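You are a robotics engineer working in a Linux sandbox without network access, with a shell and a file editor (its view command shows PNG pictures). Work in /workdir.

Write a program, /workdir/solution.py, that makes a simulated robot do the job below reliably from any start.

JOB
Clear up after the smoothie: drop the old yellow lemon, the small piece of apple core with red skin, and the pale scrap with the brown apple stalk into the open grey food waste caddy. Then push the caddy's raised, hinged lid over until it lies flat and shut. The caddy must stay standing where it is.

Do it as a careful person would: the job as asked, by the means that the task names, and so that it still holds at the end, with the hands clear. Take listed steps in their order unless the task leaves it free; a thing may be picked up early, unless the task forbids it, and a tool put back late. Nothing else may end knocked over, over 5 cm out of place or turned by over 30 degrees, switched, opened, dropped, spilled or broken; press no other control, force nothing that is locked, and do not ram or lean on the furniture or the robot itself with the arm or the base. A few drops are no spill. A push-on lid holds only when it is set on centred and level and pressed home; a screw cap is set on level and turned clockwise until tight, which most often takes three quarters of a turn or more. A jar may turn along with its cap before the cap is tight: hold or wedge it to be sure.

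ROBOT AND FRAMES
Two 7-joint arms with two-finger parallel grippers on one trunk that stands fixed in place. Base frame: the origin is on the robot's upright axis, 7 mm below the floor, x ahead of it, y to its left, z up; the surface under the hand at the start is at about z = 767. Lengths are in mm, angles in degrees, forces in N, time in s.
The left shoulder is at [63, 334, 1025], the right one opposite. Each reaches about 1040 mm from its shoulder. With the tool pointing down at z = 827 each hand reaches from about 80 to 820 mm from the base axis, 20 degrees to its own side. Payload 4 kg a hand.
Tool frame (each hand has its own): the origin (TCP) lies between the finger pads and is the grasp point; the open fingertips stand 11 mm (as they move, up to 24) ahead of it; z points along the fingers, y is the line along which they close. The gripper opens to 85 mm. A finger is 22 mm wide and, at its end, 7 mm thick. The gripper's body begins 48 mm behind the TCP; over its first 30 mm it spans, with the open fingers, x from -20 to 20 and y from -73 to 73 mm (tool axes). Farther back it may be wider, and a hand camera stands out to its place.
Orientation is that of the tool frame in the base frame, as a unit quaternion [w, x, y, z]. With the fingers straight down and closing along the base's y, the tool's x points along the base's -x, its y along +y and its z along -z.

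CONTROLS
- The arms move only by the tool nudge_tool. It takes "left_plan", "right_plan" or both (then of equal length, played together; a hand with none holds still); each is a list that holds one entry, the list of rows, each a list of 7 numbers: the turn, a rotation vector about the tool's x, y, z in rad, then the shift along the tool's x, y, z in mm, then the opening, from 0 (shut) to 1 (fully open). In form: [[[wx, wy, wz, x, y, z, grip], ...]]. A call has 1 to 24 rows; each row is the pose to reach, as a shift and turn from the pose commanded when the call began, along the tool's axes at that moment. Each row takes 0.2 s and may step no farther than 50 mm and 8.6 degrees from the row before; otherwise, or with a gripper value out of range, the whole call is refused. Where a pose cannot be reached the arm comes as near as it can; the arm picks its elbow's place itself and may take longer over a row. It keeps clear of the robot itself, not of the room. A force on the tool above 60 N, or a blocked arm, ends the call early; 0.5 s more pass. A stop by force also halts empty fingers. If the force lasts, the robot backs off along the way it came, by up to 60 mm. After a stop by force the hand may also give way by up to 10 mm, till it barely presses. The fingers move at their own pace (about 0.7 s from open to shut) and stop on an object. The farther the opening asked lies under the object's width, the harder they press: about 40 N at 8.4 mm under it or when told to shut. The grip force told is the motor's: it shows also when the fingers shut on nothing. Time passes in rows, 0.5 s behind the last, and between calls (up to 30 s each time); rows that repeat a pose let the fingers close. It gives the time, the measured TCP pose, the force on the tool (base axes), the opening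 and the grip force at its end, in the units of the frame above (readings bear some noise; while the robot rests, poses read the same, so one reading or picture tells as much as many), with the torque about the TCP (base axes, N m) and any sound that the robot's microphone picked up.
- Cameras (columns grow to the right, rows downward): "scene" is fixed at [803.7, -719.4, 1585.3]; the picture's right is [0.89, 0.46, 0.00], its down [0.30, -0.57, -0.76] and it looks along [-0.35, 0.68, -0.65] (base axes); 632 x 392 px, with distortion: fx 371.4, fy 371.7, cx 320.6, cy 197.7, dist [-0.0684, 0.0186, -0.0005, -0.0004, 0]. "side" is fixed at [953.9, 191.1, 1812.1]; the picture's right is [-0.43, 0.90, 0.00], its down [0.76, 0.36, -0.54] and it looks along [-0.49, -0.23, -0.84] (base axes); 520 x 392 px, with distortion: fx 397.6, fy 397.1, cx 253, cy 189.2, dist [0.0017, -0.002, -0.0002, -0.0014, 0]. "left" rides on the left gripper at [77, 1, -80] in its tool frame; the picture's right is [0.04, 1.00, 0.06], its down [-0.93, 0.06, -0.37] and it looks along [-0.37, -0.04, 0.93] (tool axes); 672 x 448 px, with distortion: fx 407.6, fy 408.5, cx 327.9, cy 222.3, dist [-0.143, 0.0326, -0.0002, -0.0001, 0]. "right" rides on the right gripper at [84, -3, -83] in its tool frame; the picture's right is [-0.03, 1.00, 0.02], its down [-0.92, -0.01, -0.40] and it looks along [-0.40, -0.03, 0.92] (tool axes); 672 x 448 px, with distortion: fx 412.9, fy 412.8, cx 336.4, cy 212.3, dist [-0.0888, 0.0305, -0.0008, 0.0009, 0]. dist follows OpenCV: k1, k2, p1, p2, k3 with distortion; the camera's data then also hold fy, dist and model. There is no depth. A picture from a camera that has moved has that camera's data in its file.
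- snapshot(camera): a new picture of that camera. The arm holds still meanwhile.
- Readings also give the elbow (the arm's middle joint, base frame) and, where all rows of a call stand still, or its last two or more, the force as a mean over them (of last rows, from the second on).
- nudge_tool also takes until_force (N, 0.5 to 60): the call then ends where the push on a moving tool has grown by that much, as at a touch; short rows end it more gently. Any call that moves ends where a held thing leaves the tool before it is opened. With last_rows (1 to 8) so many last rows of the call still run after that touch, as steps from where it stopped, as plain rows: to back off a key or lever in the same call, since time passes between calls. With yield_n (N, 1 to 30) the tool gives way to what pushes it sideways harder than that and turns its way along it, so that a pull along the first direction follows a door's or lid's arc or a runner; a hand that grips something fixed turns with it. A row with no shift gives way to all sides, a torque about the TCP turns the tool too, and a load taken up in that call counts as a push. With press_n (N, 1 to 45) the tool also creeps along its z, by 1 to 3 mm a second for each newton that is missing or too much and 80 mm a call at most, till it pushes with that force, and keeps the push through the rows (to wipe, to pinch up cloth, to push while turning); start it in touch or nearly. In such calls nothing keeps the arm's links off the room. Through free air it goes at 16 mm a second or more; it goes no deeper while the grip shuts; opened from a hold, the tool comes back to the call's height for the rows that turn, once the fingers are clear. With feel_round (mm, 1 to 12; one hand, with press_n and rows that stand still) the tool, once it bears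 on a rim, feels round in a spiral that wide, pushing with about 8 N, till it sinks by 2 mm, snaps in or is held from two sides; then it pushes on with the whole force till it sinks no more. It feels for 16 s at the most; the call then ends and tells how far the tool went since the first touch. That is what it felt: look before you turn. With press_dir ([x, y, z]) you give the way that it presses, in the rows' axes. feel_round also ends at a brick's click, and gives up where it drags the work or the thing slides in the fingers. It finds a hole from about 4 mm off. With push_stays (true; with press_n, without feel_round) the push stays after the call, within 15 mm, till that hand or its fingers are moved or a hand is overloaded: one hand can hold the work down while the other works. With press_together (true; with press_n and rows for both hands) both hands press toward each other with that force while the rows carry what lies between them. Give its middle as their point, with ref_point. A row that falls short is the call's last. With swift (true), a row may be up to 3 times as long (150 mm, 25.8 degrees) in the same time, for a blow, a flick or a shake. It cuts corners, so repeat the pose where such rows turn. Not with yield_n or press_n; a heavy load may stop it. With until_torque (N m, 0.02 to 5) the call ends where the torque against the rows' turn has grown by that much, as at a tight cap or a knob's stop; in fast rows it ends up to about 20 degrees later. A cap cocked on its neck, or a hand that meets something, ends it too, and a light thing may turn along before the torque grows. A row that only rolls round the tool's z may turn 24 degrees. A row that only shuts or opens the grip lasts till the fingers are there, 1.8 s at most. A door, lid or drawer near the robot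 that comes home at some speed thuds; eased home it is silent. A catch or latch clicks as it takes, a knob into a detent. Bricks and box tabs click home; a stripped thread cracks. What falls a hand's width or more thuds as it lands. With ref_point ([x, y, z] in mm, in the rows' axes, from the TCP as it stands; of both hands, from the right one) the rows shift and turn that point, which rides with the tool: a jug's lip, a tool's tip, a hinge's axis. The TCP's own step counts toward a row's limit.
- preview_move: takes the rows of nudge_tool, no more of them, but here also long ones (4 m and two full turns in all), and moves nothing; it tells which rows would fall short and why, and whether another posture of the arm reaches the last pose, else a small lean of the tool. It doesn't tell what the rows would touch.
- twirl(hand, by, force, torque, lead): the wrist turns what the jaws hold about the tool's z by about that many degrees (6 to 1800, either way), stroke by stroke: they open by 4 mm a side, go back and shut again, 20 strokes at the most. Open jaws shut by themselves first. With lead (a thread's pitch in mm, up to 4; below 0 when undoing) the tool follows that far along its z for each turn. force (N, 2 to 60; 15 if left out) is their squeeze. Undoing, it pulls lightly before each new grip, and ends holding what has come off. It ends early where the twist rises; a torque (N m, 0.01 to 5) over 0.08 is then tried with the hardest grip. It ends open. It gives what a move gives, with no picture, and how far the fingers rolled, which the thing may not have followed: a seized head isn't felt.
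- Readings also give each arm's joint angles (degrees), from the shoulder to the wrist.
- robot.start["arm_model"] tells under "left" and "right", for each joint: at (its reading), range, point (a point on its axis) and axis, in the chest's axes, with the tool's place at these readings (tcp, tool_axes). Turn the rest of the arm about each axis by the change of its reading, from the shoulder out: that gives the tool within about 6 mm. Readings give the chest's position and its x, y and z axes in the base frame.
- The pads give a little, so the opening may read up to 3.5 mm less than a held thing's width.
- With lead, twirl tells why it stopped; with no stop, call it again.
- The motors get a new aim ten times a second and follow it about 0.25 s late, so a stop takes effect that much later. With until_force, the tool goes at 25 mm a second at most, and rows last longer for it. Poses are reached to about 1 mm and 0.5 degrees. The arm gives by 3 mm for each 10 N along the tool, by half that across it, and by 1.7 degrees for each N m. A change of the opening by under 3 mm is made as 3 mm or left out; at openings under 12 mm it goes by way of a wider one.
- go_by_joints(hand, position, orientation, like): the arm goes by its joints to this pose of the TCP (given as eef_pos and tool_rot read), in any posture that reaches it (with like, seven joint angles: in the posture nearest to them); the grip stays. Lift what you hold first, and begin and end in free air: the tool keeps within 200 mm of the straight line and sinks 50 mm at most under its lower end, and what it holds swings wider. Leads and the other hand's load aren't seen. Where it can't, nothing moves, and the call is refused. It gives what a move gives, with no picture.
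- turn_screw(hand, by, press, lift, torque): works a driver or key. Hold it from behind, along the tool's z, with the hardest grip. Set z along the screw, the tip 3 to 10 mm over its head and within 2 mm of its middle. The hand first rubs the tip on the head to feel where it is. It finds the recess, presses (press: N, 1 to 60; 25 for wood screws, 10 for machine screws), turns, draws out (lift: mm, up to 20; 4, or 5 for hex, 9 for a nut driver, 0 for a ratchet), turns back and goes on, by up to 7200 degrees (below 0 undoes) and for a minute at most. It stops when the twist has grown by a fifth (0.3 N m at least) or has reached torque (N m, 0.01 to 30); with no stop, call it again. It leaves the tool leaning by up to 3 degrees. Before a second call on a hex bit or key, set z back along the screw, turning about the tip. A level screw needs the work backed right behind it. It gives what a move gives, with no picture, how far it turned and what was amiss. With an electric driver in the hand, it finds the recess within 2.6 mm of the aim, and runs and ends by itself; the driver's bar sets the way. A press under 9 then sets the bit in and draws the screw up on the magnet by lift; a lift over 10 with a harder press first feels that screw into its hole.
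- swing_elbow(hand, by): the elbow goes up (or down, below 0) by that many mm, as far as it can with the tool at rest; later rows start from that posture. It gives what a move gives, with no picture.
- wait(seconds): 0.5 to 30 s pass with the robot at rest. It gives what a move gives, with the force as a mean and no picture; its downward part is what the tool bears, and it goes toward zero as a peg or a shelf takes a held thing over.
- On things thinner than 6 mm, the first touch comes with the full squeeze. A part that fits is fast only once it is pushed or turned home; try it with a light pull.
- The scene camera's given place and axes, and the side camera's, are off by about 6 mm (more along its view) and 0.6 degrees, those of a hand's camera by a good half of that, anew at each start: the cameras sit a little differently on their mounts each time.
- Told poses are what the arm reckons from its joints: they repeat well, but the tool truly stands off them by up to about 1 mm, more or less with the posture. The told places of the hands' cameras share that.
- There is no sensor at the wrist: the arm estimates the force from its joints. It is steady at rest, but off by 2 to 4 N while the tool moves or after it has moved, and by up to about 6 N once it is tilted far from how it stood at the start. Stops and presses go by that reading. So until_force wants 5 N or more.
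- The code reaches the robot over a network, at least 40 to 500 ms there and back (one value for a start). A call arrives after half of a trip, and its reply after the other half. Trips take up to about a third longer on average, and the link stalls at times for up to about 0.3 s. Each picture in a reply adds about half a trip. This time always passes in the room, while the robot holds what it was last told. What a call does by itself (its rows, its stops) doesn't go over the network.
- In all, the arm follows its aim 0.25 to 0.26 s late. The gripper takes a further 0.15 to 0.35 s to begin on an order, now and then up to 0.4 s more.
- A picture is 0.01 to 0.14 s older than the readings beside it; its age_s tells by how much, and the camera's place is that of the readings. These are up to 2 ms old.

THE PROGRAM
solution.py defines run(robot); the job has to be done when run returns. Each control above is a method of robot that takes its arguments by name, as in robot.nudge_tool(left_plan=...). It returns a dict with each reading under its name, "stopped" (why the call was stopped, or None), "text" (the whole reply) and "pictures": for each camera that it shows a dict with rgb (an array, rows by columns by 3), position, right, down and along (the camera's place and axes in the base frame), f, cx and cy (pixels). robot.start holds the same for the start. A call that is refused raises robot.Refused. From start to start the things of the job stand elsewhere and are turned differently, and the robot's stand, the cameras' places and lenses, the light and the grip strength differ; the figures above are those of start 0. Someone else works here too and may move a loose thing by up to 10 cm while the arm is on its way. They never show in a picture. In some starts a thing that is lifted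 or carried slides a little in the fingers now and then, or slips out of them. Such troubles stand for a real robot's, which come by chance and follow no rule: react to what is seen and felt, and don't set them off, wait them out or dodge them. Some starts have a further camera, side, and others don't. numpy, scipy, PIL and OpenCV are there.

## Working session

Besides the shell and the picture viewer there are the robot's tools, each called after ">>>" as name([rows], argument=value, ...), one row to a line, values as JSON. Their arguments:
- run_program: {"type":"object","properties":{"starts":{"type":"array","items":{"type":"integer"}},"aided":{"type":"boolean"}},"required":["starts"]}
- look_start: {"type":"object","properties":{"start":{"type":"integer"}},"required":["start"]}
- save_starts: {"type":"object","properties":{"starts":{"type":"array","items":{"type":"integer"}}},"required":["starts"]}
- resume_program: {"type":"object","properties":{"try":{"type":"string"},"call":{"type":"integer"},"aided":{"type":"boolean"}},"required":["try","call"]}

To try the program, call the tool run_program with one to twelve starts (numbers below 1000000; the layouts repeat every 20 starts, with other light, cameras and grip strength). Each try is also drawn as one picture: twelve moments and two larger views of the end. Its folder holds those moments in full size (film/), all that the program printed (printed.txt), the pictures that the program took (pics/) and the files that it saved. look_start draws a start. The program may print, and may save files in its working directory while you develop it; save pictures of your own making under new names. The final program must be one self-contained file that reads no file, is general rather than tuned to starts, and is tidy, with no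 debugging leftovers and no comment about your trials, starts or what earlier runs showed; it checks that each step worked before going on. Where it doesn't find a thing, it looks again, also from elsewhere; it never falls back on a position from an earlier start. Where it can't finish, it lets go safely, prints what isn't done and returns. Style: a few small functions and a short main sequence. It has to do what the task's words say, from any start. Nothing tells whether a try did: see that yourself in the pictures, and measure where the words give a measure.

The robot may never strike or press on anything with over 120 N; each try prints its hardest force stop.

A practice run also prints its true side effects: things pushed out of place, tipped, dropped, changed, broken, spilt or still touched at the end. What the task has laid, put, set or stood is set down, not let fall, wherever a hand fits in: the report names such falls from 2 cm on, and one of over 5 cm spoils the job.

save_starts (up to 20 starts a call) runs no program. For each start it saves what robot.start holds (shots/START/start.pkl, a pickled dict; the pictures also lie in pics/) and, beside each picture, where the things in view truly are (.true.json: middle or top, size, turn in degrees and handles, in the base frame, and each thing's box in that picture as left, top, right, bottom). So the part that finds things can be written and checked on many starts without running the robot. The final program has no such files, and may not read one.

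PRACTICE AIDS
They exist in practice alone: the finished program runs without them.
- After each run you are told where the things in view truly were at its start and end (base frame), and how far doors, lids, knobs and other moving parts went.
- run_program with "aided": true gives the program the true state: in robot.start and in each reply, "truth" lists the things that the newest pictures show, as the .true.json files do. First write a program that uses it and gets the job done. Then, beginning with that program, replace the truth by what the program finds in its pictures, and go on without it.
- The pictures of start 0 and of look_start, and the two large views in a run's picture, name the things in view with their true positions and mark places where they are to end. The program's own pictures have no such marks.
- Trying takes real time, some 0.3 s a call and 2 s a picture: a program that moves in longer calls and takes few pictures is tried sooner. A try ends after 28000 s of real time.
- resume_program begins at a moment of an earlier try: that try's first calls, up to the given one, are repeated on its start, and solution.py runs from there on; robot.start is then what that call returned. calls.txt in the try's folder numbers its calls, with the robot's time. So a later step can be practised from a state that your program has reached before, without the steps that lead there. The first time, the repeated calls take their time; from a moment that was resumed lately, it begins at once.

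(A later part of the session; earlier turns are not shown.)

>>> run_program(starts=[212,213,214,215,216,217,218,219,235,232,238,226])

```text
start 212: the program ran to its end; ended at 476 s after 204 calls; force stops 0; side effects: none; picture: runs/035_start212/film.png
truly, at the start (base frame, mm): apple core scrap middle [701.0, 65.0, 782.0], turned -159.0 degrees; caddy top [634.0, -357.0, 772.0], turned 170.0 degrees; apple stalk scrap middle [609.0, 58.0, 780.0], turned -4.0 degrees; lemon middle [516.0, -2.0, 797.0], turned 41.0 degrees; food waste caddy lid middle [618.0, -452.0, 1066.0], turned to 85.0 degrees (shut 0.0, open 108.0); apple piece middle [565.0, 265.0, 939.0], turned -86.0 degrees; apple piece middle [572.0, 244.0, 934.0], turned 129.0 degrees; raspberry middle [586.0, 243.0, 938.0], turned 175.0 degrees; raspberry middle [579.0, 263.0, 921.0], turned 40.0 degrees; raspberry middle [592.0, 261.0, 931.0], turned -83.0 degrees; apple piece middle [605.0, 253.0, 945.0], turned 55.0 degrees; apple piece middle [608.0, 271.0, 938.0], turned -91.0 degrees; tall blender cup middle [587.0, 268.0, 888.0], turned 168.0 degrees; apple piece middle [582.0, 461.0, 783.0], turned -58.0 degrees; apple piece middle [621.0, 445.0, 783.0], turned 32.0 degrees; apple piece middle [598.0, 501.0, 783.0], turned -148.0 degrees
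truly, at the end (base frame, mm): apple core scrap middle [549.0, -370.0, 775.0], turned -55.0 degrees; apple stalk scrap middle [642.0, -339.0, 776.0], turned -39.0 degrees; lemon middle [594.0, -303.0, 800.0], turned 11.0 degrees; food waste caddy lid middle [635.0, -356.0, 972.0], turned to -0.0 degrees (shut 0.0, open 108.0)
truly, parts that move: food waste caddy lid turns from 0 (shut) to 108 (open) degrees: 85 at the start, -0 to 85 on the way, -0 at the end; food waste caddy handle turns from -94 (shut) to 94 (open) degrees: -94 at the start, -94 to -94 on the way, -94 at the end; steel tall-cup rotor turns from 0 (shut) to 360 (open) degrees: -0 at the start, -0 to -0 on the way, -0 at the end
clock 476 real 743 cpu 99 pics 37

start 213: the program ran to its end; ended at 489 s after 217 calls; force stops 0; side effects: none; picture: runs/035_start213/film.png
truly, at the start (base frame, mm): apple core scrap middle [826.0, 308.0, 775.0], turned 5.0 degrees; apple stalk scrap middle [777.0, 210.0, 773.0], turned -44.0 degrees; lemon middle [389.0, 195.0, 790.0], turned -35.0 degrees; food waste caddy lid middle [505.0, -187.0, 1069.0], turned to 85.0 degrees (shut 0.0, open 108.0); apple piece middle [500.0, 442.0, 928.0], turned 129.0 degrees; raspberry middle [515.0, 440.0, 931.0], turned 175.0 degrees; food waste caddy handle middle [504.0, -187.0, 927.0], turned to -94.0 degrees (shut -94.0, open 94.0); tall blender cup middle [516.0, 465.0, 882.0], turned 168.0 degrees; food waste caddy middle [596.0, -146.0, 863.0], turned 114.0 degrees; glass mug middle [665.0, -402.0, 818.0], turned -91.0 degrees
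truly, at the end (base frame, mm): apple core scrap middle [630.0, -140.0, 773.0], turned 136.0 degrees; apple stalk scrap middle [627.0, -150.0, 770.0], turned 105.0 degrees; lemon middle [579.0, -178.0, 794.0], turned -46.0 degrees; food waste caddy lid middle [596.0, -146.0, 972.0], turned to -0.0 degrees (shut 0.0, open 108.0); apple piece middle [494.0, 463.0, 932.0], turned -87.0 degrees; apple piece middle [517.0, 489.0, 935.0], turned -91.0 degrees; apple piece middle [534.0, 450.0, 938.0], turned 54.0 degrees; apple piece middle [500.0, 442.0, 928.0], turned 129.0 degrees; raspberry middle [515.0, 440.0, 931.0], turned 175.0 degrees; apple piece middle [536.0, 468.0, 931.0], turned -91.0 degrees; raspberry middle [521.0, 458.0, 925.0], turned -84.0 degrees; raspberry middle [516.0, 475.0, 918.0], turned 55.0 degrees
truly, parts that move: food waste caddy lid turns from 0 (shut) to 108 (open) degrees: 85 at the start, -0 to 85 on the way, -0 at the end; food waste caddy handle turns from -94 (shut) to 94 (open) degrees: -94 at the start, -94 to -94 on the way, -94 at the end; steel tall-cup rotor turns from 0 (shut) to 360 (open) degrees: -0 at the start, -0 to -0 on the way, -0 at the end
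clock 489 real 745 cpu 112 pics 37

start 214: the program ran to its end; ended at 732 s after 267 calls; force stops 0; side effects: none; picture: runs/035_start214/film.png
truly, at the start (base frame, mm): apple core scrap middle [807.0, 204.0, 766.0], turned -126.0 degrees; caddy top [620.0, -243.0, 757.0], turned -33.0 degrees; apple stalk scrap middle [900.0, 24.0, 764.0], turned 83.0 degrees; lemon middle [629.0, 50.0, 783.0], turned -90.0 degrees; food waste caddy lid middle [670.0, -166.0, 1037.0], turned to 85.0 degrees (shut 0.0, open 108.0)
truly, at the end (base frame, mm): apple core scrap middle [397.0, -465.0, 759.0], turned -19.0 degrees; caddy top [620.0, -243.0, 757.0], turned -33.0 degrees; apple stalk scrap middle [690.0, -236.0, 761.0], turned 172.0 degrees; lemon middle [660.0, -231.0, 787.0], turned 108.0 degrees; food waste caddy lid middle [619.0, -244.0, 947.0], turned to -0.0 degrees (shut 0.0, open 108.0)
truly, parts that move: food waste caddy lid turns from 0 (shut) to 108 (open) degrees: 85 at the start, -0 to 85 on the way, -0 at the end; food waste caddy handle turns from -94 (shut) to 94 (open) degrees: -94 at the start, -94 to -94 on the way, -94 at the end; steel tall-cup rotor turns from 0 (shut) to 360 (open) degrees: -0 at the start, -0 to -0 on the way, -0 at the end
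Trying again, as the apple core scrap slipped out of the fingers.
Not done: the apple core scrap is not known to be in the caddy.
clock 732 real 982 cpu 150 pics 48

start 215: the program ran to its end; ended at 629 s after 262 calls; force stops 0; side effects: none; picture: runs/035_start215/film.png
truly, at the start (base frame, mm): apple core scrap middle [744.0, 355.0, 780.0], turned 56.0 degrees; apple stalk scrap middle [802.0, 214.0, 777.0], turned 27.0 degrees; lemon middle [442.0, 407.0, 794.0], turned -45.0 degrees; food waste caddy lid middle [490.0, -143.0, 1037.0], turned to 85.0 degrees (shut 0.0, open 108.0); food waste caddy handle middle [489.0, -142.0, 912.0], turned to -94.0 degrees (shut -94.0, open 94.0); food waste caddy middle [544.0, -212.0, 855.0], turned 38.0 degrees
truly, at the end (base frame, mm): apple core scrap middle [591.0, -242.0, 777.0], turned 66.0 degrees; apple stalk scrap middle [520.0, -187.0, 774.0], turned 154.0 degrees; lemon middle [578.0, -165.0, 797.0], turned 164.0 degrees; food waste caddy lid middle [545.0, -213.0, 952.0], turned to -0.0 degrees (shut 0.0, open 108.0)
truly, parts that move: food waste caddy lid turns from 0 (shut) to 108 (open) degrees: 85 at the start, -0 to 85 on the way, -0 at the end; food waste caddy handle turns from -94 (shut) to 94 (open) degrees: -94 at the start, -94 to -94 on the way, -94 at the end
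clock 629 real 930 cpu 153 pics 41

start 216: the program ran to its end; ended at 507 s after 227 calls; force stops 0; side effects: none; picture: runs/035_start216/film.png
truly, at the start (base frame, mm): apple core scrap middle [864.0, -133.0, 775.0], turned -133.0 degrees; apple stalk scrap middle [856.0, 66.0, 773.0], turned 41.0 degrees; lemon middle [523.0, -17.0, 788.0], turned 172.0 degrees; food waste caddy lid middle [369.0, -347.0, 1053.0], turned to 85.0 degrees (shut 0.0, open 108.0); food waste caddy handle middle [368.0, -347.0, 918.0], turned to -94.0 degrees (shut -94.0, open 94.0); apple piece middle [684.0, 155.0, 932.0], turned -89.0 degrees; apple piece middle [684.0, 170.0, 909.0], turned -91.0 degrees; apple piece middle [709.0, 181.0, 935.0], turned -94.0 degrees; apple piece middle [690.0, 134.0, 927.0], turned 127.0 degrees; raspberry middle [705.0, 131.0, 931.0], turned 172.0 degrees; apple piece middle [727.0, 159.0, 931.0], turned -93.0 degrees; apple piece middle [724.0, 141.0, 938.0], turned 52.0 degrees
truly, at the end (base frame, mm): apple core scrap middle [476.0, -359.0, 772.0], turned -23.0 degrees; apple stalk scrap middle [451.0, -289.0, 976.0], turned -72.0 degrees; lemon middle [481.0, -261.0, 791.0], turned -169.0 degrees; food waste caddy lid middle [461.0, -321.0, 961.0], turned to -0.0 degrees (shut 0.0, open 108.0)
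truly, parts that move: food waste caddy lid turns from 0 (shut) to 108 (open) degrees: 85 at the start, -0 to 85 on the way, -0 at the end; food waste caddy handle turns from -94 (shut) to 94 (open) degrees: -94 at the start, -94 to -94 on the way, -94 at the end; steel tall-cup rotor turns from 0 (shut) to 360 (open) degrees: -0 at the start, -0 to -0 on the way, -0 at the end
clock 506 real 828 cpu 121 pics 37

start 217: the program ran to its end; ended at 482 s after 193 calls; force stops 0; side effects: none; picture: runs/035_start217/film.png
truly, at the start (base frame, mm): apple core scrap middle [885.0, 88.0, 775.0], turned -26.0 degrees; caddy top [501.0, -448.0, 765.0], turned -58.0 degrees; apple stalk scrap middle [868.0, 25.0, 773.0], turned 84.0 degrees; lemon middle [432.0, 105.0, 791.0], turned -169.0 degrees; food waste caddy lid middle [576.0, -401.0, 1034.0], turned to 85.0 degrees (shut 0.0, open 108.0); apple piece middle [611.0, 215.0, 932.0], turned -89.0 degrees; apple piece middle [618.0, 194.0, 927.0], turned 127.0 degrees; raspberry middle [632.0, 192.0, 931.0], turned 173.0 degrees; raspberry middle [639.0, 210.0, 925.0], turned -86.0 degrees; apple piece middle [651.0, 202.0, 938.0], turned 52.0 degrees; apple piece middle [655.0, 220.0, 931.0], turned -93.0 degrees; tall blender cup middle [633.0, 217.0, 882.0], turned 166.0 degrees; food waste caddy handle middle [577.0, -401.0, 908.0], turned to -94.0 degrees (shut -94.0, open 94.0); apple piece middle [636.0, 411.0, 776.0], turned -60.0 degrees
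truly, at the end (base frame, mm): apple core scrap middle [477.0, -467.0, 772.0], turned 149.0 degrees; apple stalk scrap middle [549.0, -419.0, 769.0], turned 10.0 degrees; lemon middle [557.0, -477.0, 792.0], turned 77.0 degrees; food waste caddy lid middle [500.0, -448.0, 948.0], turned to -0.0 degrees (shut 0.0, open 108.0)
truly, parts that move: food waste caddy lid turns from 0 (shut) to 108 (open) degrees: 85 at the start, -0 to 85 on the way, -0 at the end; food waste caddy handle turns from -94 (shut) to 94 (open) degrees: -94 at the start, -94 to -94 on the way, -94 at the end; steel tall-cup rotor turns from 0 (shut) to 360 (open) degrees: -0 at the start, -0 to -0 on the way, -0 at the end
clock 482 real 754 cpu 110 pics 37

start 218: the program ran to its end; ended at 684 s after 287 calls; force stops 0; side effects: none; picture: runs/035_start218/film.png
truly, at the start (base frame, mm): apple core scrap middle [946.0, 130.0, 775.0], turned 94.0 degrees; apple stalk scrap middle [842.0, 193.0, 773.0], turned -128.0 degrees; lemon middle [462.0, 223.0, 790.0], turned -169.0 degrees; food waste caddy lid middle [827.0, -252.0, 1040.0], turned to 85.0 degrees (shut 0.0, open 108.0)
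truly, at the end (base frame, mm): apple core scrap middle [708.0, -347.0, 768.0], turned -59.0 degrees; apple stalk scrap middle [710.0, -327.0, 769.0], turned 130.0 degrees; lemon middle [777.0, -279.0, 794.0], turned 141.0 degrees; food waste caddy lid middle [742.0, -284.0, 952.0], turned to -0.0 degrees (shut 0.0, open 108.0)
truly, parts that move: food waste caddy lid turns from 0 (shut) to 108 (open) degrees: 85 at the start, -0 to 85 on the way, -0 at the end; food waste caddy handle turns from -94 (shut) to 94 (open) degrees: -94 at the start, -94 to -94 on the way, -94 at the end; steel tall-cup rotor turns from 0 (shut) to 360 (open) degrees: -0 at the start, -0 to -0 on the way, -0 at the end
clock 684 real 941 cpu 127 pics 44

start 219: the program ran to its end; ended at 459 s after 202 calls; force stops 0; side effects: none; picture: runs/035_start219/film.png
truly, at the start (base frame, mm): apple core scrap middle [693.0, 169.0, 763.0], turned -26.0 degrees; apple stalk scrap middle [848.0, 191.0, 762.0], turned -102.0 degrees; lemon middle [401.0, 368.0, 777.0], turned 107.0 degrees; food waste caddy lid middle [702.0, -197.0, 1030.0], turned to 85.0 degrees (shut 0.0, open 108.0); apple piece middle [578.0, 351.0, 916.0], turned 124.0 degrees; raspberry middle [593.0, 349.0, 919.0], turned 170.0 degrees
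truly, at the end (base frame, mm): apple core scrap middle [653.0, -233.0, 757.0], turned 19.0 degrees; apple stalk scrap middle [611.0, -155.0, 758.0], turned 102.0 degrees; lemon middle [666.0, -272.0, 781.0], turned 164.0 degrees; food waste caddy lid middle [619.0, -236.0, 942.0], turned to -0.0 degrees (shut 0.0, open 108.0)
truly, parts that move: food waste caddy lid turns from 0 (shut) to 108 (open) degrees: 85 at the start, -0 to 85 on the way, -0 at the end; food waste caddy handle turns from -94 (shut) to 94 (open) degrees: -94 at the start, -94 to -94 on the way, -94 at the end; steel tall-cup rotor turns from 0 (shut) to 360 (open) degrees: -0 at the start, -0 to -0 on the way, -0 at the end
clock 459 real 736 cpu 110 pics 37

start 235: the program ran to its end; ended at 664 s after 268 calls; force stops 0; side effects: none; picture: runs/035_start235/film.png
truly, at the start (base frame, mm): apple core scrap middle [744.0, 355.0, 780.0], turned 56.0 degrees; caddy top [544.0, -212.0, 770.0], turned 38.0 degrees; apple stalk scrap middle [802.0, 214.0, 777.0], turned 27.0 degrees; lemon middle [442.0, 407.0, 794.0], turned -45.0 degrees; food waste caddy lid middle [490.0, -143.0, 1037.0], turned to 85.0 degrees (shut 0.0, open 108.0); food waste caddy handle middle [489.0, -142.0, 912.0], turned to -94.0 degrees (shut -94.0, open 94.0); food waste caddy middle [544.0, -212.0, 855.0], turned 38.0 degrees
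truly, at the end (base frame, mm): apple core scrap middle [562.0, -233.0, 777.0], turned -123.0 degrees; apple stalk scrap middle [523.0, -198.0, 775.0], turned 144.0 degrees; lemon middle [567.0, -158.0, 802.0], turned -126.0 degrees; food waste caddy lid middle [545.0, -211.0, 952.0], turned to -0.0 degrees (shut 0.0, open 108.0)
truly, parts that move: food waste caddy lid turns from 0 (shut) to 108 (open) degrees: 85 at the start, -0 to 85 on the way, -0 at the end; food waste caddy handle turns from -94 (shut) to 94 (open) degrees: -94 at the start, -94 to -94 on the way, -94 at the end; steel tall-cup rotor turns from 0 (shut) to 360 (open) degrees: -0 at the start, -0 to -0 on the way, -0 at the end
clock 664 real 983 cpu 156 pics 41

start 232: the program ran to its end; ended at 639 s after 264 calls; force stops 0; side effects: none; picture: runs/035_start232/film.png
truly, at the start (base frame, mm): apple core scrap middle [701.0, 65.0, 782.0], turned -159.0 degrees; caddy top [634.0, -357.0, 772.0], turned 170.0 degrees; apple stalk scrap middle [609.0, 58.0, 780.0], turned -4.0 degrees; lemon middle [516.0, -2.0, 797.0], turned 41.0 degrees; food waste caddy lid middle [618.0, -452.0, 1066.0], turned to 85.0 degrees (shut 0.0, open 108.0); apple piece middle [565.0, 265.0, 939.0], turned -86.0 degrees; apple piece middle [572.0, 244.0, 934.0], turned 129.0 degrees; raspberry middle [586.0, 243.0, 938.0], turned 175.0 degrees; apple piece middle [605.0, 253.0, 945.0], turned 55.0 degrees; tall blender cup middle [587.0, 268.0, 888.0], turned 168.0 degrees; apple piece middle [582.0, 461.0, 783.0], turned -58.0 degrees; apple piece middle [621.0, 445.0, 783.0], turned 32.0 degrees; apple piece middle [598.0, 501.0, 783.0], turned -148.0 degrees; white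 saucer middle [610.0, 473.0, 777.0], turned -91.0 degrees
truly, at the end (base frame, mm): apple core scrap middle [566.0, -414.0, 785.0], turned 61.0 degrees; caddy top [634.0, -357.0, 772.0], turned 170.0 degrees; apple stalk scrap middle [558.0, -337.0, 777.0], turned -30.0 degrees; lemon middle [647.0, -353.0, 801.0], turned 66.0 degrees; food waste caddy lid middle [635.0, -356.0, 972.0], turned to -0.0 degrees (shut 0.0, open 108.0)
truly, parts that move: food waste caddy lid turns from 0 (shut) to 108 (open) degrees: 85 at the start, -0 to 85 on the way, -0 at the end; food waste caddy handle turns from -94 (shut) to 94 (open) degrees: -94 at the start, -94 to -94 on the way, -94 at the end; steel tall-cup rotor turns from 0 (shut) to 360 (open) degrees: -0 at the start, -0 to -0 on the way, -0 at the end
Trying again, as the apple core scrap slipped out of the fingers.
clock 639 real 903 cpu 139 pics 48

start 238: the program ran to its end; ended at 700 s after 266 calls; force stops 0; side effects: none; picture: runs/035_start238/film.png
truly, at the start (base frame, mm): apple core scrap middle [946.0, 130.0, 775.0], turned 94.0 degrees; caddy top [742.0, -283.0, 765.0], turned -70.0 degrees; apple stalk scrap middle [842.0, 193.0, 773.0], turned -128.0 degrees; lemon middle [462.0, 223.0, 790.0], turned -169.0 degrees; food waste caddy lid middle [827.0, -252.0, 1040.0], turned to 85.0 degrees (shut 0.0, open 108.0)
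truly, at the end (base frame, mm): apple core scrap middle [739.0, -210.0, 768.0], turned -141.0 degrees; apple stalk scrap middle [711.0, -274.0, 774.0], turned 63.0 degrees; lemon middle [796.0, -324.0, 794.0], turned 66.0 degrees; food waste caddy lid middle [741.0, -284.0, 952.0], turned to -0.0 degrees (shut 0.0, open 108.0)
truly, parts that move: food waste caddy lid turns from 0 (shut) to 108 (open) degrees: 85 at the start, -0 to 85 on the way, -0 at the end; food waste caddy handle turns from -94 (shut) to 94 (open) degrees: -94 at the start, -94 to -94 on the way, -94 at the end; steel tall-cup rotor turns from 0 (shut) to 360 (open) degrees: -0 at the start, -0 to -0 on the way, -0 at the end
clock 700 real 957 cpu 123 pics 41

start 226: the program ran to its end; ended at 584 s after 227 calls; force stops 0; side effects: none; picture: runs/035_start226/film.png
truly, at the start (base frame, mm): apple core scrap middle [905.0, 43.0, 765.0], turned -128.0 degrees; apple stalk scrap middle [977.0, 121.0, 762.0], turned -76.0 degrees; lemon middle [540.0, -145.0, 778.0], turned -132.0 degrees; food waste caddy lid middle [657.0, -248.0, 1051.0], turned to 85.0 degrees (shut 0.0, open 108.0)
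truly, at the end (base frame, mm): apple core scrap middle [651.0, -347.0, 758.0], turned 174.0 degrees; apple stalk scrap middle [645.0, -285.0, 759.0], turned -130.0 degrees; lemon middle [616.0, -345.0, 782.0], turned 87.0 degrees; food waste caddy lid middle [626.0, -341.0, 956.0], turned to -0.0 degrees (shut 0.0, open 108.0)
truly, parts that move: food waste caddy lid turns from 0 (shut) to 108 (open) degrees: 85 at the start, -0 to 85 on the way, -0 at the end; food waste caddy handle turns from -94 (shut) to 94 (open) degrees: -94 at the start, -94 to -94 on the way, -94 at the end
clock 584 real 860 cpu 113 pics 39
```

```bash
cd /workdir/dev; python3 sm.py 035; n=$(grep -n "talk scrap', " ../runs/035_start216/log.txt | head -1 | cut -d: -f1); ./lg 035_start216 $n 999 200 | grep -v "withdraw>move_to\|tour>move_to"
```

```text
035_start212 tab 770.5>768.2 (768) [r c0.0 t0 n16 pk4 o57.5>57.5 F3.8>3.3 drop] [r c0.9 t12 n3 pk27 o20.4>20.4 F26.8>24.7 drop] [r c0.0 t0 n3 pk57 o8.8>8.8 F56.6>56.4 drop] refused 0 maxdq 12 press 1 stock 3
035_start213 tab 764.0>762.0 (762) [r c0.0 t0 n25 pk3 o56.4>56.4 F3.4>2.9 drop] [l c1.8 t18 n6 pk22 o24.4>22.8 F22.1>19.0 drop] [l c0.1 t9 n4 pk22 o9.2>9.2 F21.7>21.4 drop] refused 0 maxdq 14 press 2 stock 3
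035_start214 tab 753.0>752.8 (753) [r c0.0 t0 n16 pk4 o60.4>60.4 F3.5>3.4 drop] [r c2.9 t42 n3 pk27 o28.8>23.6 F27.0>1.6 drop] [l c0.9 t33 n3 pk18 o8.8>8.4 F18.3>17.7 drop] refused 0 maxdq 20 press 2 stock 4
035_start215 tab 772.0>766.2 (766) [r c1.4 t29 n16 pk4 o55.2>54.8 F3.8>3.1 drop] [l c0.3 t3 n3 pk23 o23.2>22.8 F23.1>21.6 set_down] [r c2.7 t21 n3 pk22 o22.8>22.3 F21.6>20.1 drop] [l c1.1 t24 n4 pk37 o9.2>9.2 F36.7>36.5 set_down] [r c0.5 t21 n3 pk37 o9.2>9.2 F37.2>36.8 drop] refused 0 maxdq 23 press 1 stock 3
035_start216 tab 769.0>761.9 (761) [r c0.0 t0 n22 pk3 o53.3>53.3 F3.3>3.4 drop] [r c2.9 t33 n6 pk34 o23.2>22.9 F33.8>31.0 drop] [r c8.8 t48 n7 pk39 o8.7>8.7 F39.2>38.9 drop] refused 0 maxdq 18 press 1 stock 3
035_start217 tab 758.0>761.9 (761) [r c0.0 t0 n13 pk4 o58.3>58.3 F3.9>3.5 drop] [r c4.5 t42 n3 pk25 o22.0>22.0 F24.6>23.9 drop] 
     !320 take_hold>grip_firmly>set_grip stopped in row 2 (right hand): the held thing left the tool; the comm
     [r c2.4 t42 n4 pk56 o8.5>8.5 F55.5>55.7 drop] refused 0 maxdq 18 press 2 stock 3
035_start218 tab 767.5>760.8 (761) [r c0.0 t0 n28 pk3 o58.7>58.7 F2.1>1.5 drop] [l c6.0 t39 n5 pk16 o19.9>18.8 F16.5>21.9 set_down] [r c0.1 t9 n4 pk21 o21.7>21.7 F20.8>20.0 drop] [l c1.1 t24 n6 pk22 o9.7>9.7 F21.6>22.2 set_down] [r c0.5 t9 n5 pk22 o9.7>10.1 F22.4>21.6 drop] refused 0 maxdq 13 press 1 stock 3
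035_start219 tab 746.5>750.2 (750) [r c0.3 t18 n13 pk4 o53.6>53.6 F3.3>3.4 drop] [l c0.0 t0 n3 pk28 o20.8>20.4 F27.5>26.0 drop] [l c0.5 t24 n3 pk16 o9.6>9.6 F16.5>16.0 drop] refused 0 maxdq 27 press 2 stock 3
035_start226 tab 751.5>751.3 (751) [r c1.0 t28 n13 pk4 o52.4>52.4 F3.7>3.5 drop] [r c3.0 t42 n3 pk26 o29.9>29.9 F25.8>24.7 drop] [l c2.6 t51 n3 pk46 o8.5>8.5 F45.5>45.8 set_down] [r c0.4 t21 n3 pk47 o8.5>8.5 F47.1>46.8 drop] refused 0 maxdq 13 press 2 stock 3
035_start232 tab 770.5>768.3 (768) [r c0.0 t0 n24 pk3 o57.5>57.5 F2.8>3.4 drop] [r c0.8 t12 n4 pk21 o20.4>13.6 F21.3>0.1 drop] [r c0.0 t0 n3 pk22 o9.2>8.8 F22.0>21.9 drop] refused 0 maxdq 20 press 1 stock 4
035_start235 tab 764.0>765.7 (766) [r c1.5 t29 n22 pk3 o55.2>55.2 F2.9>2.2 drop] [l c0.4 t0 n4 pk23 o23.1>23.1 F22.8>23.0 set_down] [r c2.8 t21 n4 pk29 o23.1>22.4 F29.0>27.4 drop] [l c1.1 t24 n3 pk17 o9.7>9.2 F17.0>16.7 set_down] [r c0.5 t24 n4 pk23 o9.2>9.2 F23.4>23.4 drop] refused 0 maxdq 19 press 1 stock 3
035_start238 tab 759.0>760.9 (761) [r c0.0 t0 n16 pk4 o58.3>58.3 F4.1>3.5 drop] [l c5.6 t39 n4 pk20 o19.3>18.0 F20.0>30.8 set_down] [r c0.1 t9 n3 pk16 o21.2>21.2 F16.3>32.5 drop] [l c1.2 t24 n3 pk16 o10.1>10.1 F16.0>29.3 set_down] [r c0.5 t9 n3 pk30 o10.1>9.5 F30.0>28.8 drop] refused 0 maxdq 15 press 1 stock 3
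   # sight_near ('talk scrap', [850.1, 76.8, 768.9], 224, 'axis', -76, 'w 10.7')
   # plan_grasp ('right', ('8.75', 'tilt', 48, [846.0, 70.0, 793.0], [36, 69, -60, 56, -76, -65, 99]))
321 r take_hold>line_up>approach>go [816.0, 29.7, 907.4]  f [-1, 1, -2] o 85.2 0.0
322 r take_hold>line_up>go [836.8, 56.4, 829.0]  f [-2, 0, -2] o 66.3 0.0
   pic 19 right take_hold>line_up>sight_near 
   # sight_near ('talk scrap', [850.8, 75.4, 768.9], 225, 'axis', -75, 'w 10.4')
324 r take_hold [847.0, 68.5, 811.3]  f [-1, 2, -1] o 39.1 0.1
328 r take_hold [846.5, 70.4, 791.7]  f [0, 0, -1] o 39.1 0.1 stopped in row 16 (right hand): touch; the
329 r take_hold>set_grip [846.3, 69.6, 792.4]  f [0, 0, -1] o 26.4 0.2
330 r take_hold>grip_firmly>set_grip [846.1, 69.7, 792.6]  f [-1, 0, 0] o 21.1 0.5
332 r take_hold>grip_firmly>set_grip [846.1, 69.7, 792.6]  f [-1, 0, 1] o 18.3 1.0
333 r take_hold>grip_firmly>set_grip [845.9, 69.8, 792.7]  f [-1, 0, 1] o 15.5 0.2
334 r take_hold>grip_firmly>set_grip [845.8, 70.3, 792.5]  f [-2, 0, 1] o 11.5 0.1
336 r take_hold>grip_firmly>set_grip [846.4, 70.3, 792.6]  f [-1, 0, 1] o 9.3 2.0
337 r take_hold>grip_firmly>set_grip [846.5, 69.4, 792.6]  f [0, 0, 1] o 8.7 15.4
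339 r take_hold>grip_firmly>set_grip [846.3, 69.5, 792.6]  f [-1, 0, 1] o 8.7 39.2
340 r lift [846.1, 70.3, 801.2]  f [-1, 0, -2] o 8.7 38.5
343 r lift>rest [846.2, 70.3, 801.5]  f [-1, 0, -3] o 8.7 39.1
344 r lift>go [839.1, 58.9, 820.7]  f [-1, 2, -3] o 8.7 38.8
346 r go [816.5, 29.3, 907.3]  f [-2, 1, -2] o 8.7 38.8
   # plan_drop ('right', ('1.73', 'tilt', 0, [474.0, -316.0, 929.0], [2, 15, 0, 91, 0, 74, 30]))
353 r drop>approach_caddy>approach>move_to [811.6, -1.0, 962.0] dq3 f [-2, 0, -2] o 8.7 39.1
356 r drop>approach_caddy>approach>move_to [695.0, -112.7, 909.3] dq2 f [0, 1, -2] o 8.7 38.6
359 r drop>approach_caddy>approach>move_to [667.3, -209.8, 999.8] dq1 f [2, 2, -4] o 8.7 38.7
361 r drop>approach_caddy>approach>move_to [563.5, -262.3, 1073.3] dq1 f [3, 0, -2] o 8.7 39.3
364 r drop>approach_caddy>approach>move_to [474.0, -315.8, 1033.9] dq0 f [-1, 1, -1] o 8.7 38.7
365 r drop>approach_caddy>approach>go [474.1, -316.2, 1032.6]  f [-1, 1, -1] o 8.7 39.0
   pic 20 left drop>approach_caddy>caddy_has_moved 
   pic 21 right drop>approach_caddy>caddy_has_moved 
   pic 22 scene drop>approach_caddy>caddy_has_moved 
   # fit_caddy (38, ([476.1, -322.2, 761.9], 197, 0.998))
369 r drop [474.2, -315.8, 1000.6]  f [0, -1, 0] o 8.7 38.7 heard: click stopped in row 6 (right hand): touch; the 
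369 r drop [473.2, -316.0, 1015.3]  f [0, 0, 0] o 8.7 38.9
371 r drop>release>set_grip [473.3, -315.9, 1015.5]  f [1, 0, 0] o 50.5 0.2
372 r drop [474.2, -316.3, 1033.6]  f [2, 1, -2] o 50.5 0.1
383 r withdraw>set_grip [399.7, -539.9, 1340.1]  f [-1, 2, -3] o 85.2 0.1
   pic 23 left take_stock>tour 
   pic 24 left take_stock>tour 
   pic 25 left take_stock>tour 
   pic 26 right take_stock>tour 
   pic 27 right take_stock>tour 
   pic 28 right take_stock>tour 
   pic 29 scene take_stock 
   # fit_caddy (131, ([470.2, -317.0, 761.9], 194, 1.036))
   # take_stock (np.float64(761.933716540138), [706.0, 158.0, 761.933716540138], ([470.2, -317.0, 761.9], 194, 1.036), )
   # plan_push ('left', ('0.50', 'tilt', 28, [444.0, -312.0, 1124.0], [-72, 40, 0, 36, 6, 77, 64]))
   # plan_push ('right', ('0.05', 'tilt', 14, [445.0, -325.0, 1126.0], [-19, -16, 0, 102, 11, 84, -93]))
438 r push_lid>set_grip [400.1, -539.5, 1340.0]  f [0, 0, -1] o 0.0 57.6
   # plan_push ('right', ('0.05', 'tilt', 14, [445.0, -325.0, 1126.0], [-19, -16, 0, 102, 11, 84, -93]))
441 r push_lid>approach_caddy>approach>move_to [401.0, -497.0, 1296.2] dq1 f [0, -1, 1] o 0.0 56.9
443 r push_lid>approach_caddy>approach>move_to [302.8, -397.1, 1196.0] dq1 f [-1, -1, 1] o 0.0 56.6
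445 r push_lid>approach_caddy>approach>move_to [313.8, -356.9, 1149.3] dq1 f [0, 1, 0] o 0.0 57.3
446 r push_lid>approach_caddy>approach>go [314.5, -358.3, 1150.3]  f [0, 1, -1] o 0.0 57.1
   pic 30 left push_lid>approach_caddy>caddy_has_moved 
   pic 31 right push_lid>approach_caddy>caddy_has_moved 
   pic 32 scene push_lid>approach_caddy>caddy_has_moved 
   # fit_caddy (50, ([463.8, -320.4, 761.9], 196, 1.036))
454 r push_lid [444.8, -324.2, 1125.4]  f [-1, -1, 0] o 0.0 56.7
456 r push_lid [313.5, -357.3, 1149.0]  f [0, 1, 0] o 0.0 56.6
465 r push_lid>withdraw>set_grip [399.8, -539.4, 1340.3]  f [-1, 0, 0] o 85.2 0.0
   pic 33 left push_lid 
   pic 34 right push_lid 
   pic 35 scene push_lid 
469 r push_lid>aim_at>approach>move_to [450.8, -410.1, 1257.3] dq1 f [1, -1, -1] o 85.2 0.1
471 r push_lid>aim_at>approach>move_to [465.2, -321.9, 1207.7] dq8 f [0, 0, -1] o 85.2 0.0
473 r push_lid>aim_at>approach>move_to [440.8, -322.3, 1180.3] dq5 f [0, 0, 0] o 85.2 0.1
473 r push_lid>aim_at>approach>go [440.7, -322.1, 1180.3]  f [0, 0, 0] o 85.2 0.0
   pic 36 right push_lid 
   # find_lid 0.0
   # plan_touch ('left', ('1.44', 'tilt', 32, [540.0, -296.0, 1029.0], [-51, 50, 0, 28, -5, 71, 10]))
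   # plan_touch ('right', ('0.21', 'tilt', 0, [542.0, -299.0, 1026.0], [4, 24, 0, 66, 0, 90, -136]))
482 r press_lid>touch>set_grip [400.3, -540.3, 1339.7]  f [-1, 1, -1] o 0.0 57.1
486 r press_lid>touch>approach>move_to [490.9, -440.3, 1206.8] dq1 f [-1, -1, -2] o 0.0 56.8
488 r press_lid>touch>approach>move_to [542.3, -298.3, 1100.7] dq2 f [0, 0, 1] o 0.0 57.0
489 r press_lid>touch>approach>go [541.7, -299.6, 1102.2]  f [0, 0, 0] o 0.0 56.7
490 r press_lid>touch>go [542.3, -298.8, 1025.2]  f [1, 1, 2] o 0.0 56.2
495 r press_lid>touch [542.1, -299.1, 990.7]  f [-1, 0, 3] o 0.0 60.7 stopped in row 19 (right hand): touch; the
497 r press_lid [543.1, -299.0, 990.7]  f [-2, 1, 10] o 0.0 60.7
499 r press_lid [541.1, -299.0, 1096.6]  f [2, 1, -1] o 0.0 56.7
506 r press_lid>withdraw>set_grip [399.8, -539.7, 1340.0]  f [-1, 0, -2] o 85.2 0.0
```

View /workdir/runs/035_start216/film.png

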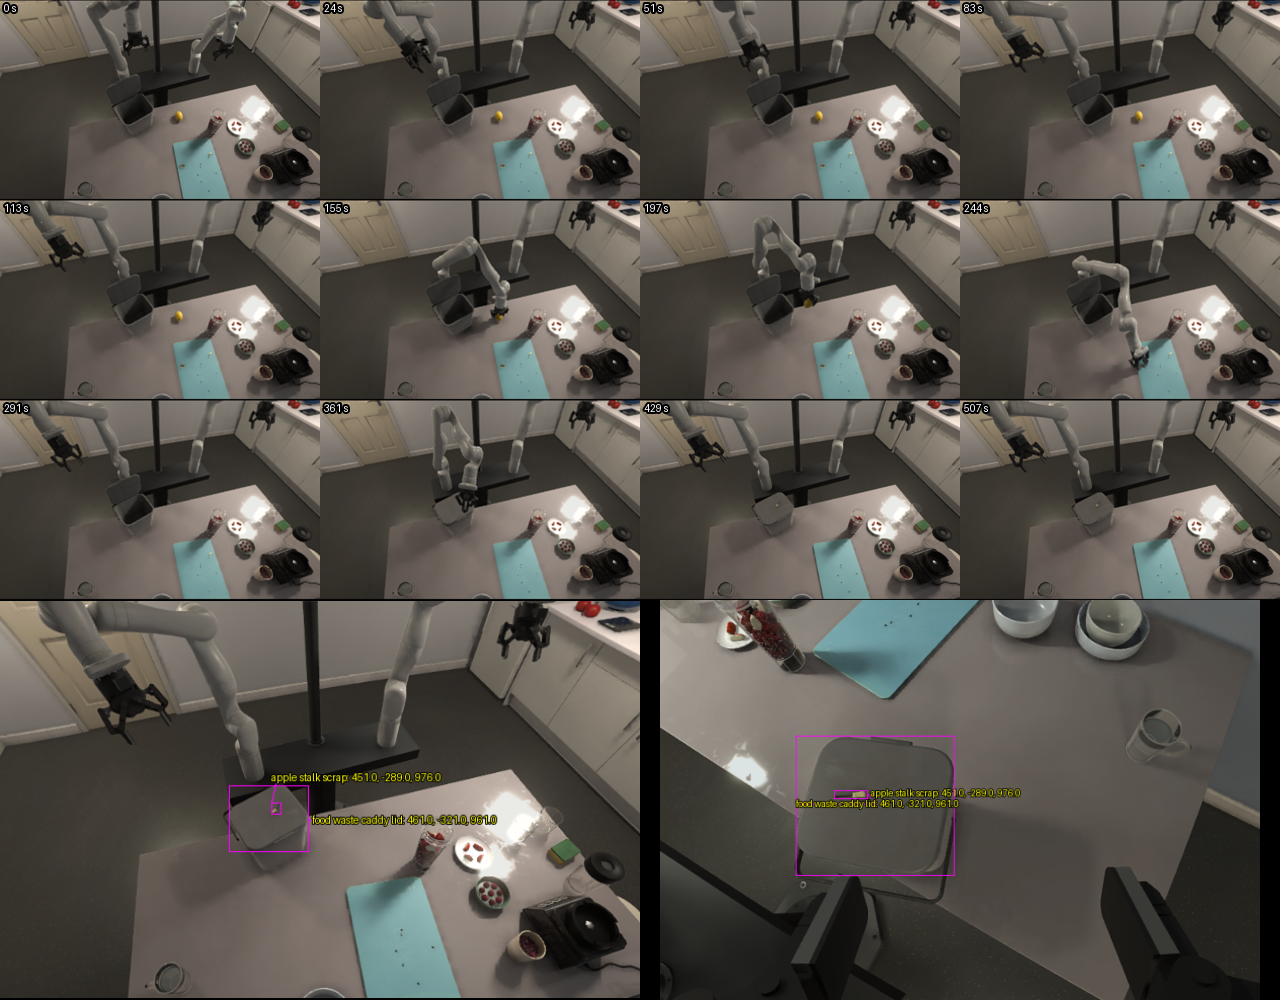

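```bash
cd /workdir/dev && grep -n heard ../runs/035_start216/log.txt | cut -c1-200; n=$(grep -n "talk scrap', " ../runs/035_start216/log.txt | head -1 | cut -d: -f1); ./lg 035_start216 $((n-22)) $((n+2)) 200; sed -n '/^ *1[5-7][0-9]/p' ../runs/035_start216/calls.txt | cut -c1-260 | head -40
```

```text
107:209 r drop>release>set_grip [474.1, -316.6, 948.3]  f [1, 1, 1] o 74.7 0.0 heard: thud
152:282 r drop>release>set_grip [473.7, -316.2, 928.9]  f [1, 2, 2] o 50.5 0.0 heard: thud
203:369 r drop [474.2, -315.8, 1000.6]  f [0, -1, 0] o 8.7 38.7 heard: click stopped in row 6 (right hand): the force on the tool changed by as much as was asked; the 
   # fit_caddy (57, ([454.6, -325.1, 761.9], 197, 0.998))
280 r drop [473.7, -316.2, 928.9]  f [1, 2, 2] o 22.9 31.0
282 r drop>release>set_grip [473.7, -316.2, 928.9]  f [1, 2, 2] o 50.5 0.0 heard: thud
283 r drop [473.3, -315.9, 1033.3]  f [2, 1, 0] o 50.5 0.1
286 r withdraw>move_to [522.4, -315.8, 1045.4] dq1 f [-1, 1, 0] o 50.5 0.0
288 r withdraw>move_to [508.0, -408.9, 1177.1] dq1 f [0, 2, -1] o 50.5 0.0
291 r withdraw>move_to [399.6, -540.1, 1340.5] dq5 f [-1, 2, -1] o 50.5 0.0
292 r withdraw>set_grip [399.8, -540.0, 1340.4]  f [-1, 2, -1] o 85.2 0.1
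   # plan_grasp ('left', ('12.01', 'tilt', 51, [845.0, 78.0, 793.0], [-38, 72, 0, 27, 52, 75, -90]))
   # plan_grasp ('right', ('8.07', 'tilt', 48, [847.0, 78.0, 793.0], [36, 70, -60, 54, -76, -64, 100]))
   # plan_drop ('left', ('2.31', 'tilt', 24, [474.0, -316.0, 948.0], [-52, 57, 0, 21, -14, 82, -114]))
   # plan_drop ('right', ('1.54', 'tilt', 0, [474.0, -316.0, 929.0], [2, 15, 0, 91, 0, 74, -60]))
   # plan_grasp ('right', ('8.07', 'tilt', 48, [847.0, 78.0, 793.0], [36, 70, -60, 54, -76, -64, 100]))
303 r take_hold>line_up>approach>move_to [502.6, -516.2, 1239.9] dq2 f [-1, 2, -2] o 85.2 0.2
305 r take_hold>line_up>approach>move_to [578.0, -446.4, 1157.0] dq1 f [0, -1, -1] o 85.2 0.1
308 r take_hold>line_up>approach>move_to [624.6, -343.4, 1129.2] dq3 f [0, 1, -1] o 85.2 0.0
310 r take_hold>line_up>approach>move_to [709.4, -311.1, 1076.3] dq1 f [0, 2, -4] o 85.2 0.1
313 r take_hold>line_up>approach>move_to [764.8, -163.7, 970.1] dq2 f [0, 1, -3] o 85.2 0.1
315 r take_hold>line_up>approach>move_to [870.7, -18.2, 1001.2] dq5 f [-2, 0, -4] o 85.2 0.1
319 r take_hold>line_up>approach>move_to [817.5, 37.1, 907.7] dq3 f [-1, 1, -2] o 85.2 0.0
319 r take_hold>line_up>approach>go [818.8, 35.5, 907.0]  f [-1, 1, -1] o 85.2 0.1
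   pic 18 right take_hold>line_up>sight_near 
   # sight_near ('talk scrap', [850.1, 76.8, 768.9], 224, 'axis', -76, 'w 10.7')
   # plan_grasp ('right', ('8.75', 'tilt', 48, [846.0, 70.0, 793.0], [36, 69, -60, 56, -76, -65, 99]))
321 r take_hold>line_up>approach>go [816.0, 29.7, 907.4]  f [-1, 1, -2] o 85.2 0.0
150 337.4 s nudge_tool
151 338.8 s nudge_tool
152 340.4 s nudge_tool
153 343.0 s nudge_tool
154 344.1 s nudge_tool
155 345.7 s nudge_tool
156 353.4 s go_by_joints
157 356.4 s go_by_joints
158 358.8 s go_by_joints
159 361.3 s go_by_joints
160 363.9 s go_by_joints
161 364.9 s nudge_tool
162 364.9 s snapshot
163 365.1 s snapshot
164 365.2 s snapshot
165 368.6 s nudge_tool
166 369.4 s nudge_tool
167 370.9 s nudge_tool
168 371.7 s nudge_tool
169 375.6 s go_by_joints
170 379.6 s go_by_joints
171 381.3 s go_by_joints
172 382.9 s nudge_tool
173 387.7 s go_by_joints
174 391.3 s go_by_joints
175 391.4 s snapshot
176 395.4 s go_by_joints
177 395.4 s snapshot
178 400.6 s go_by_joints
179 403.2 s go_by_joints
```

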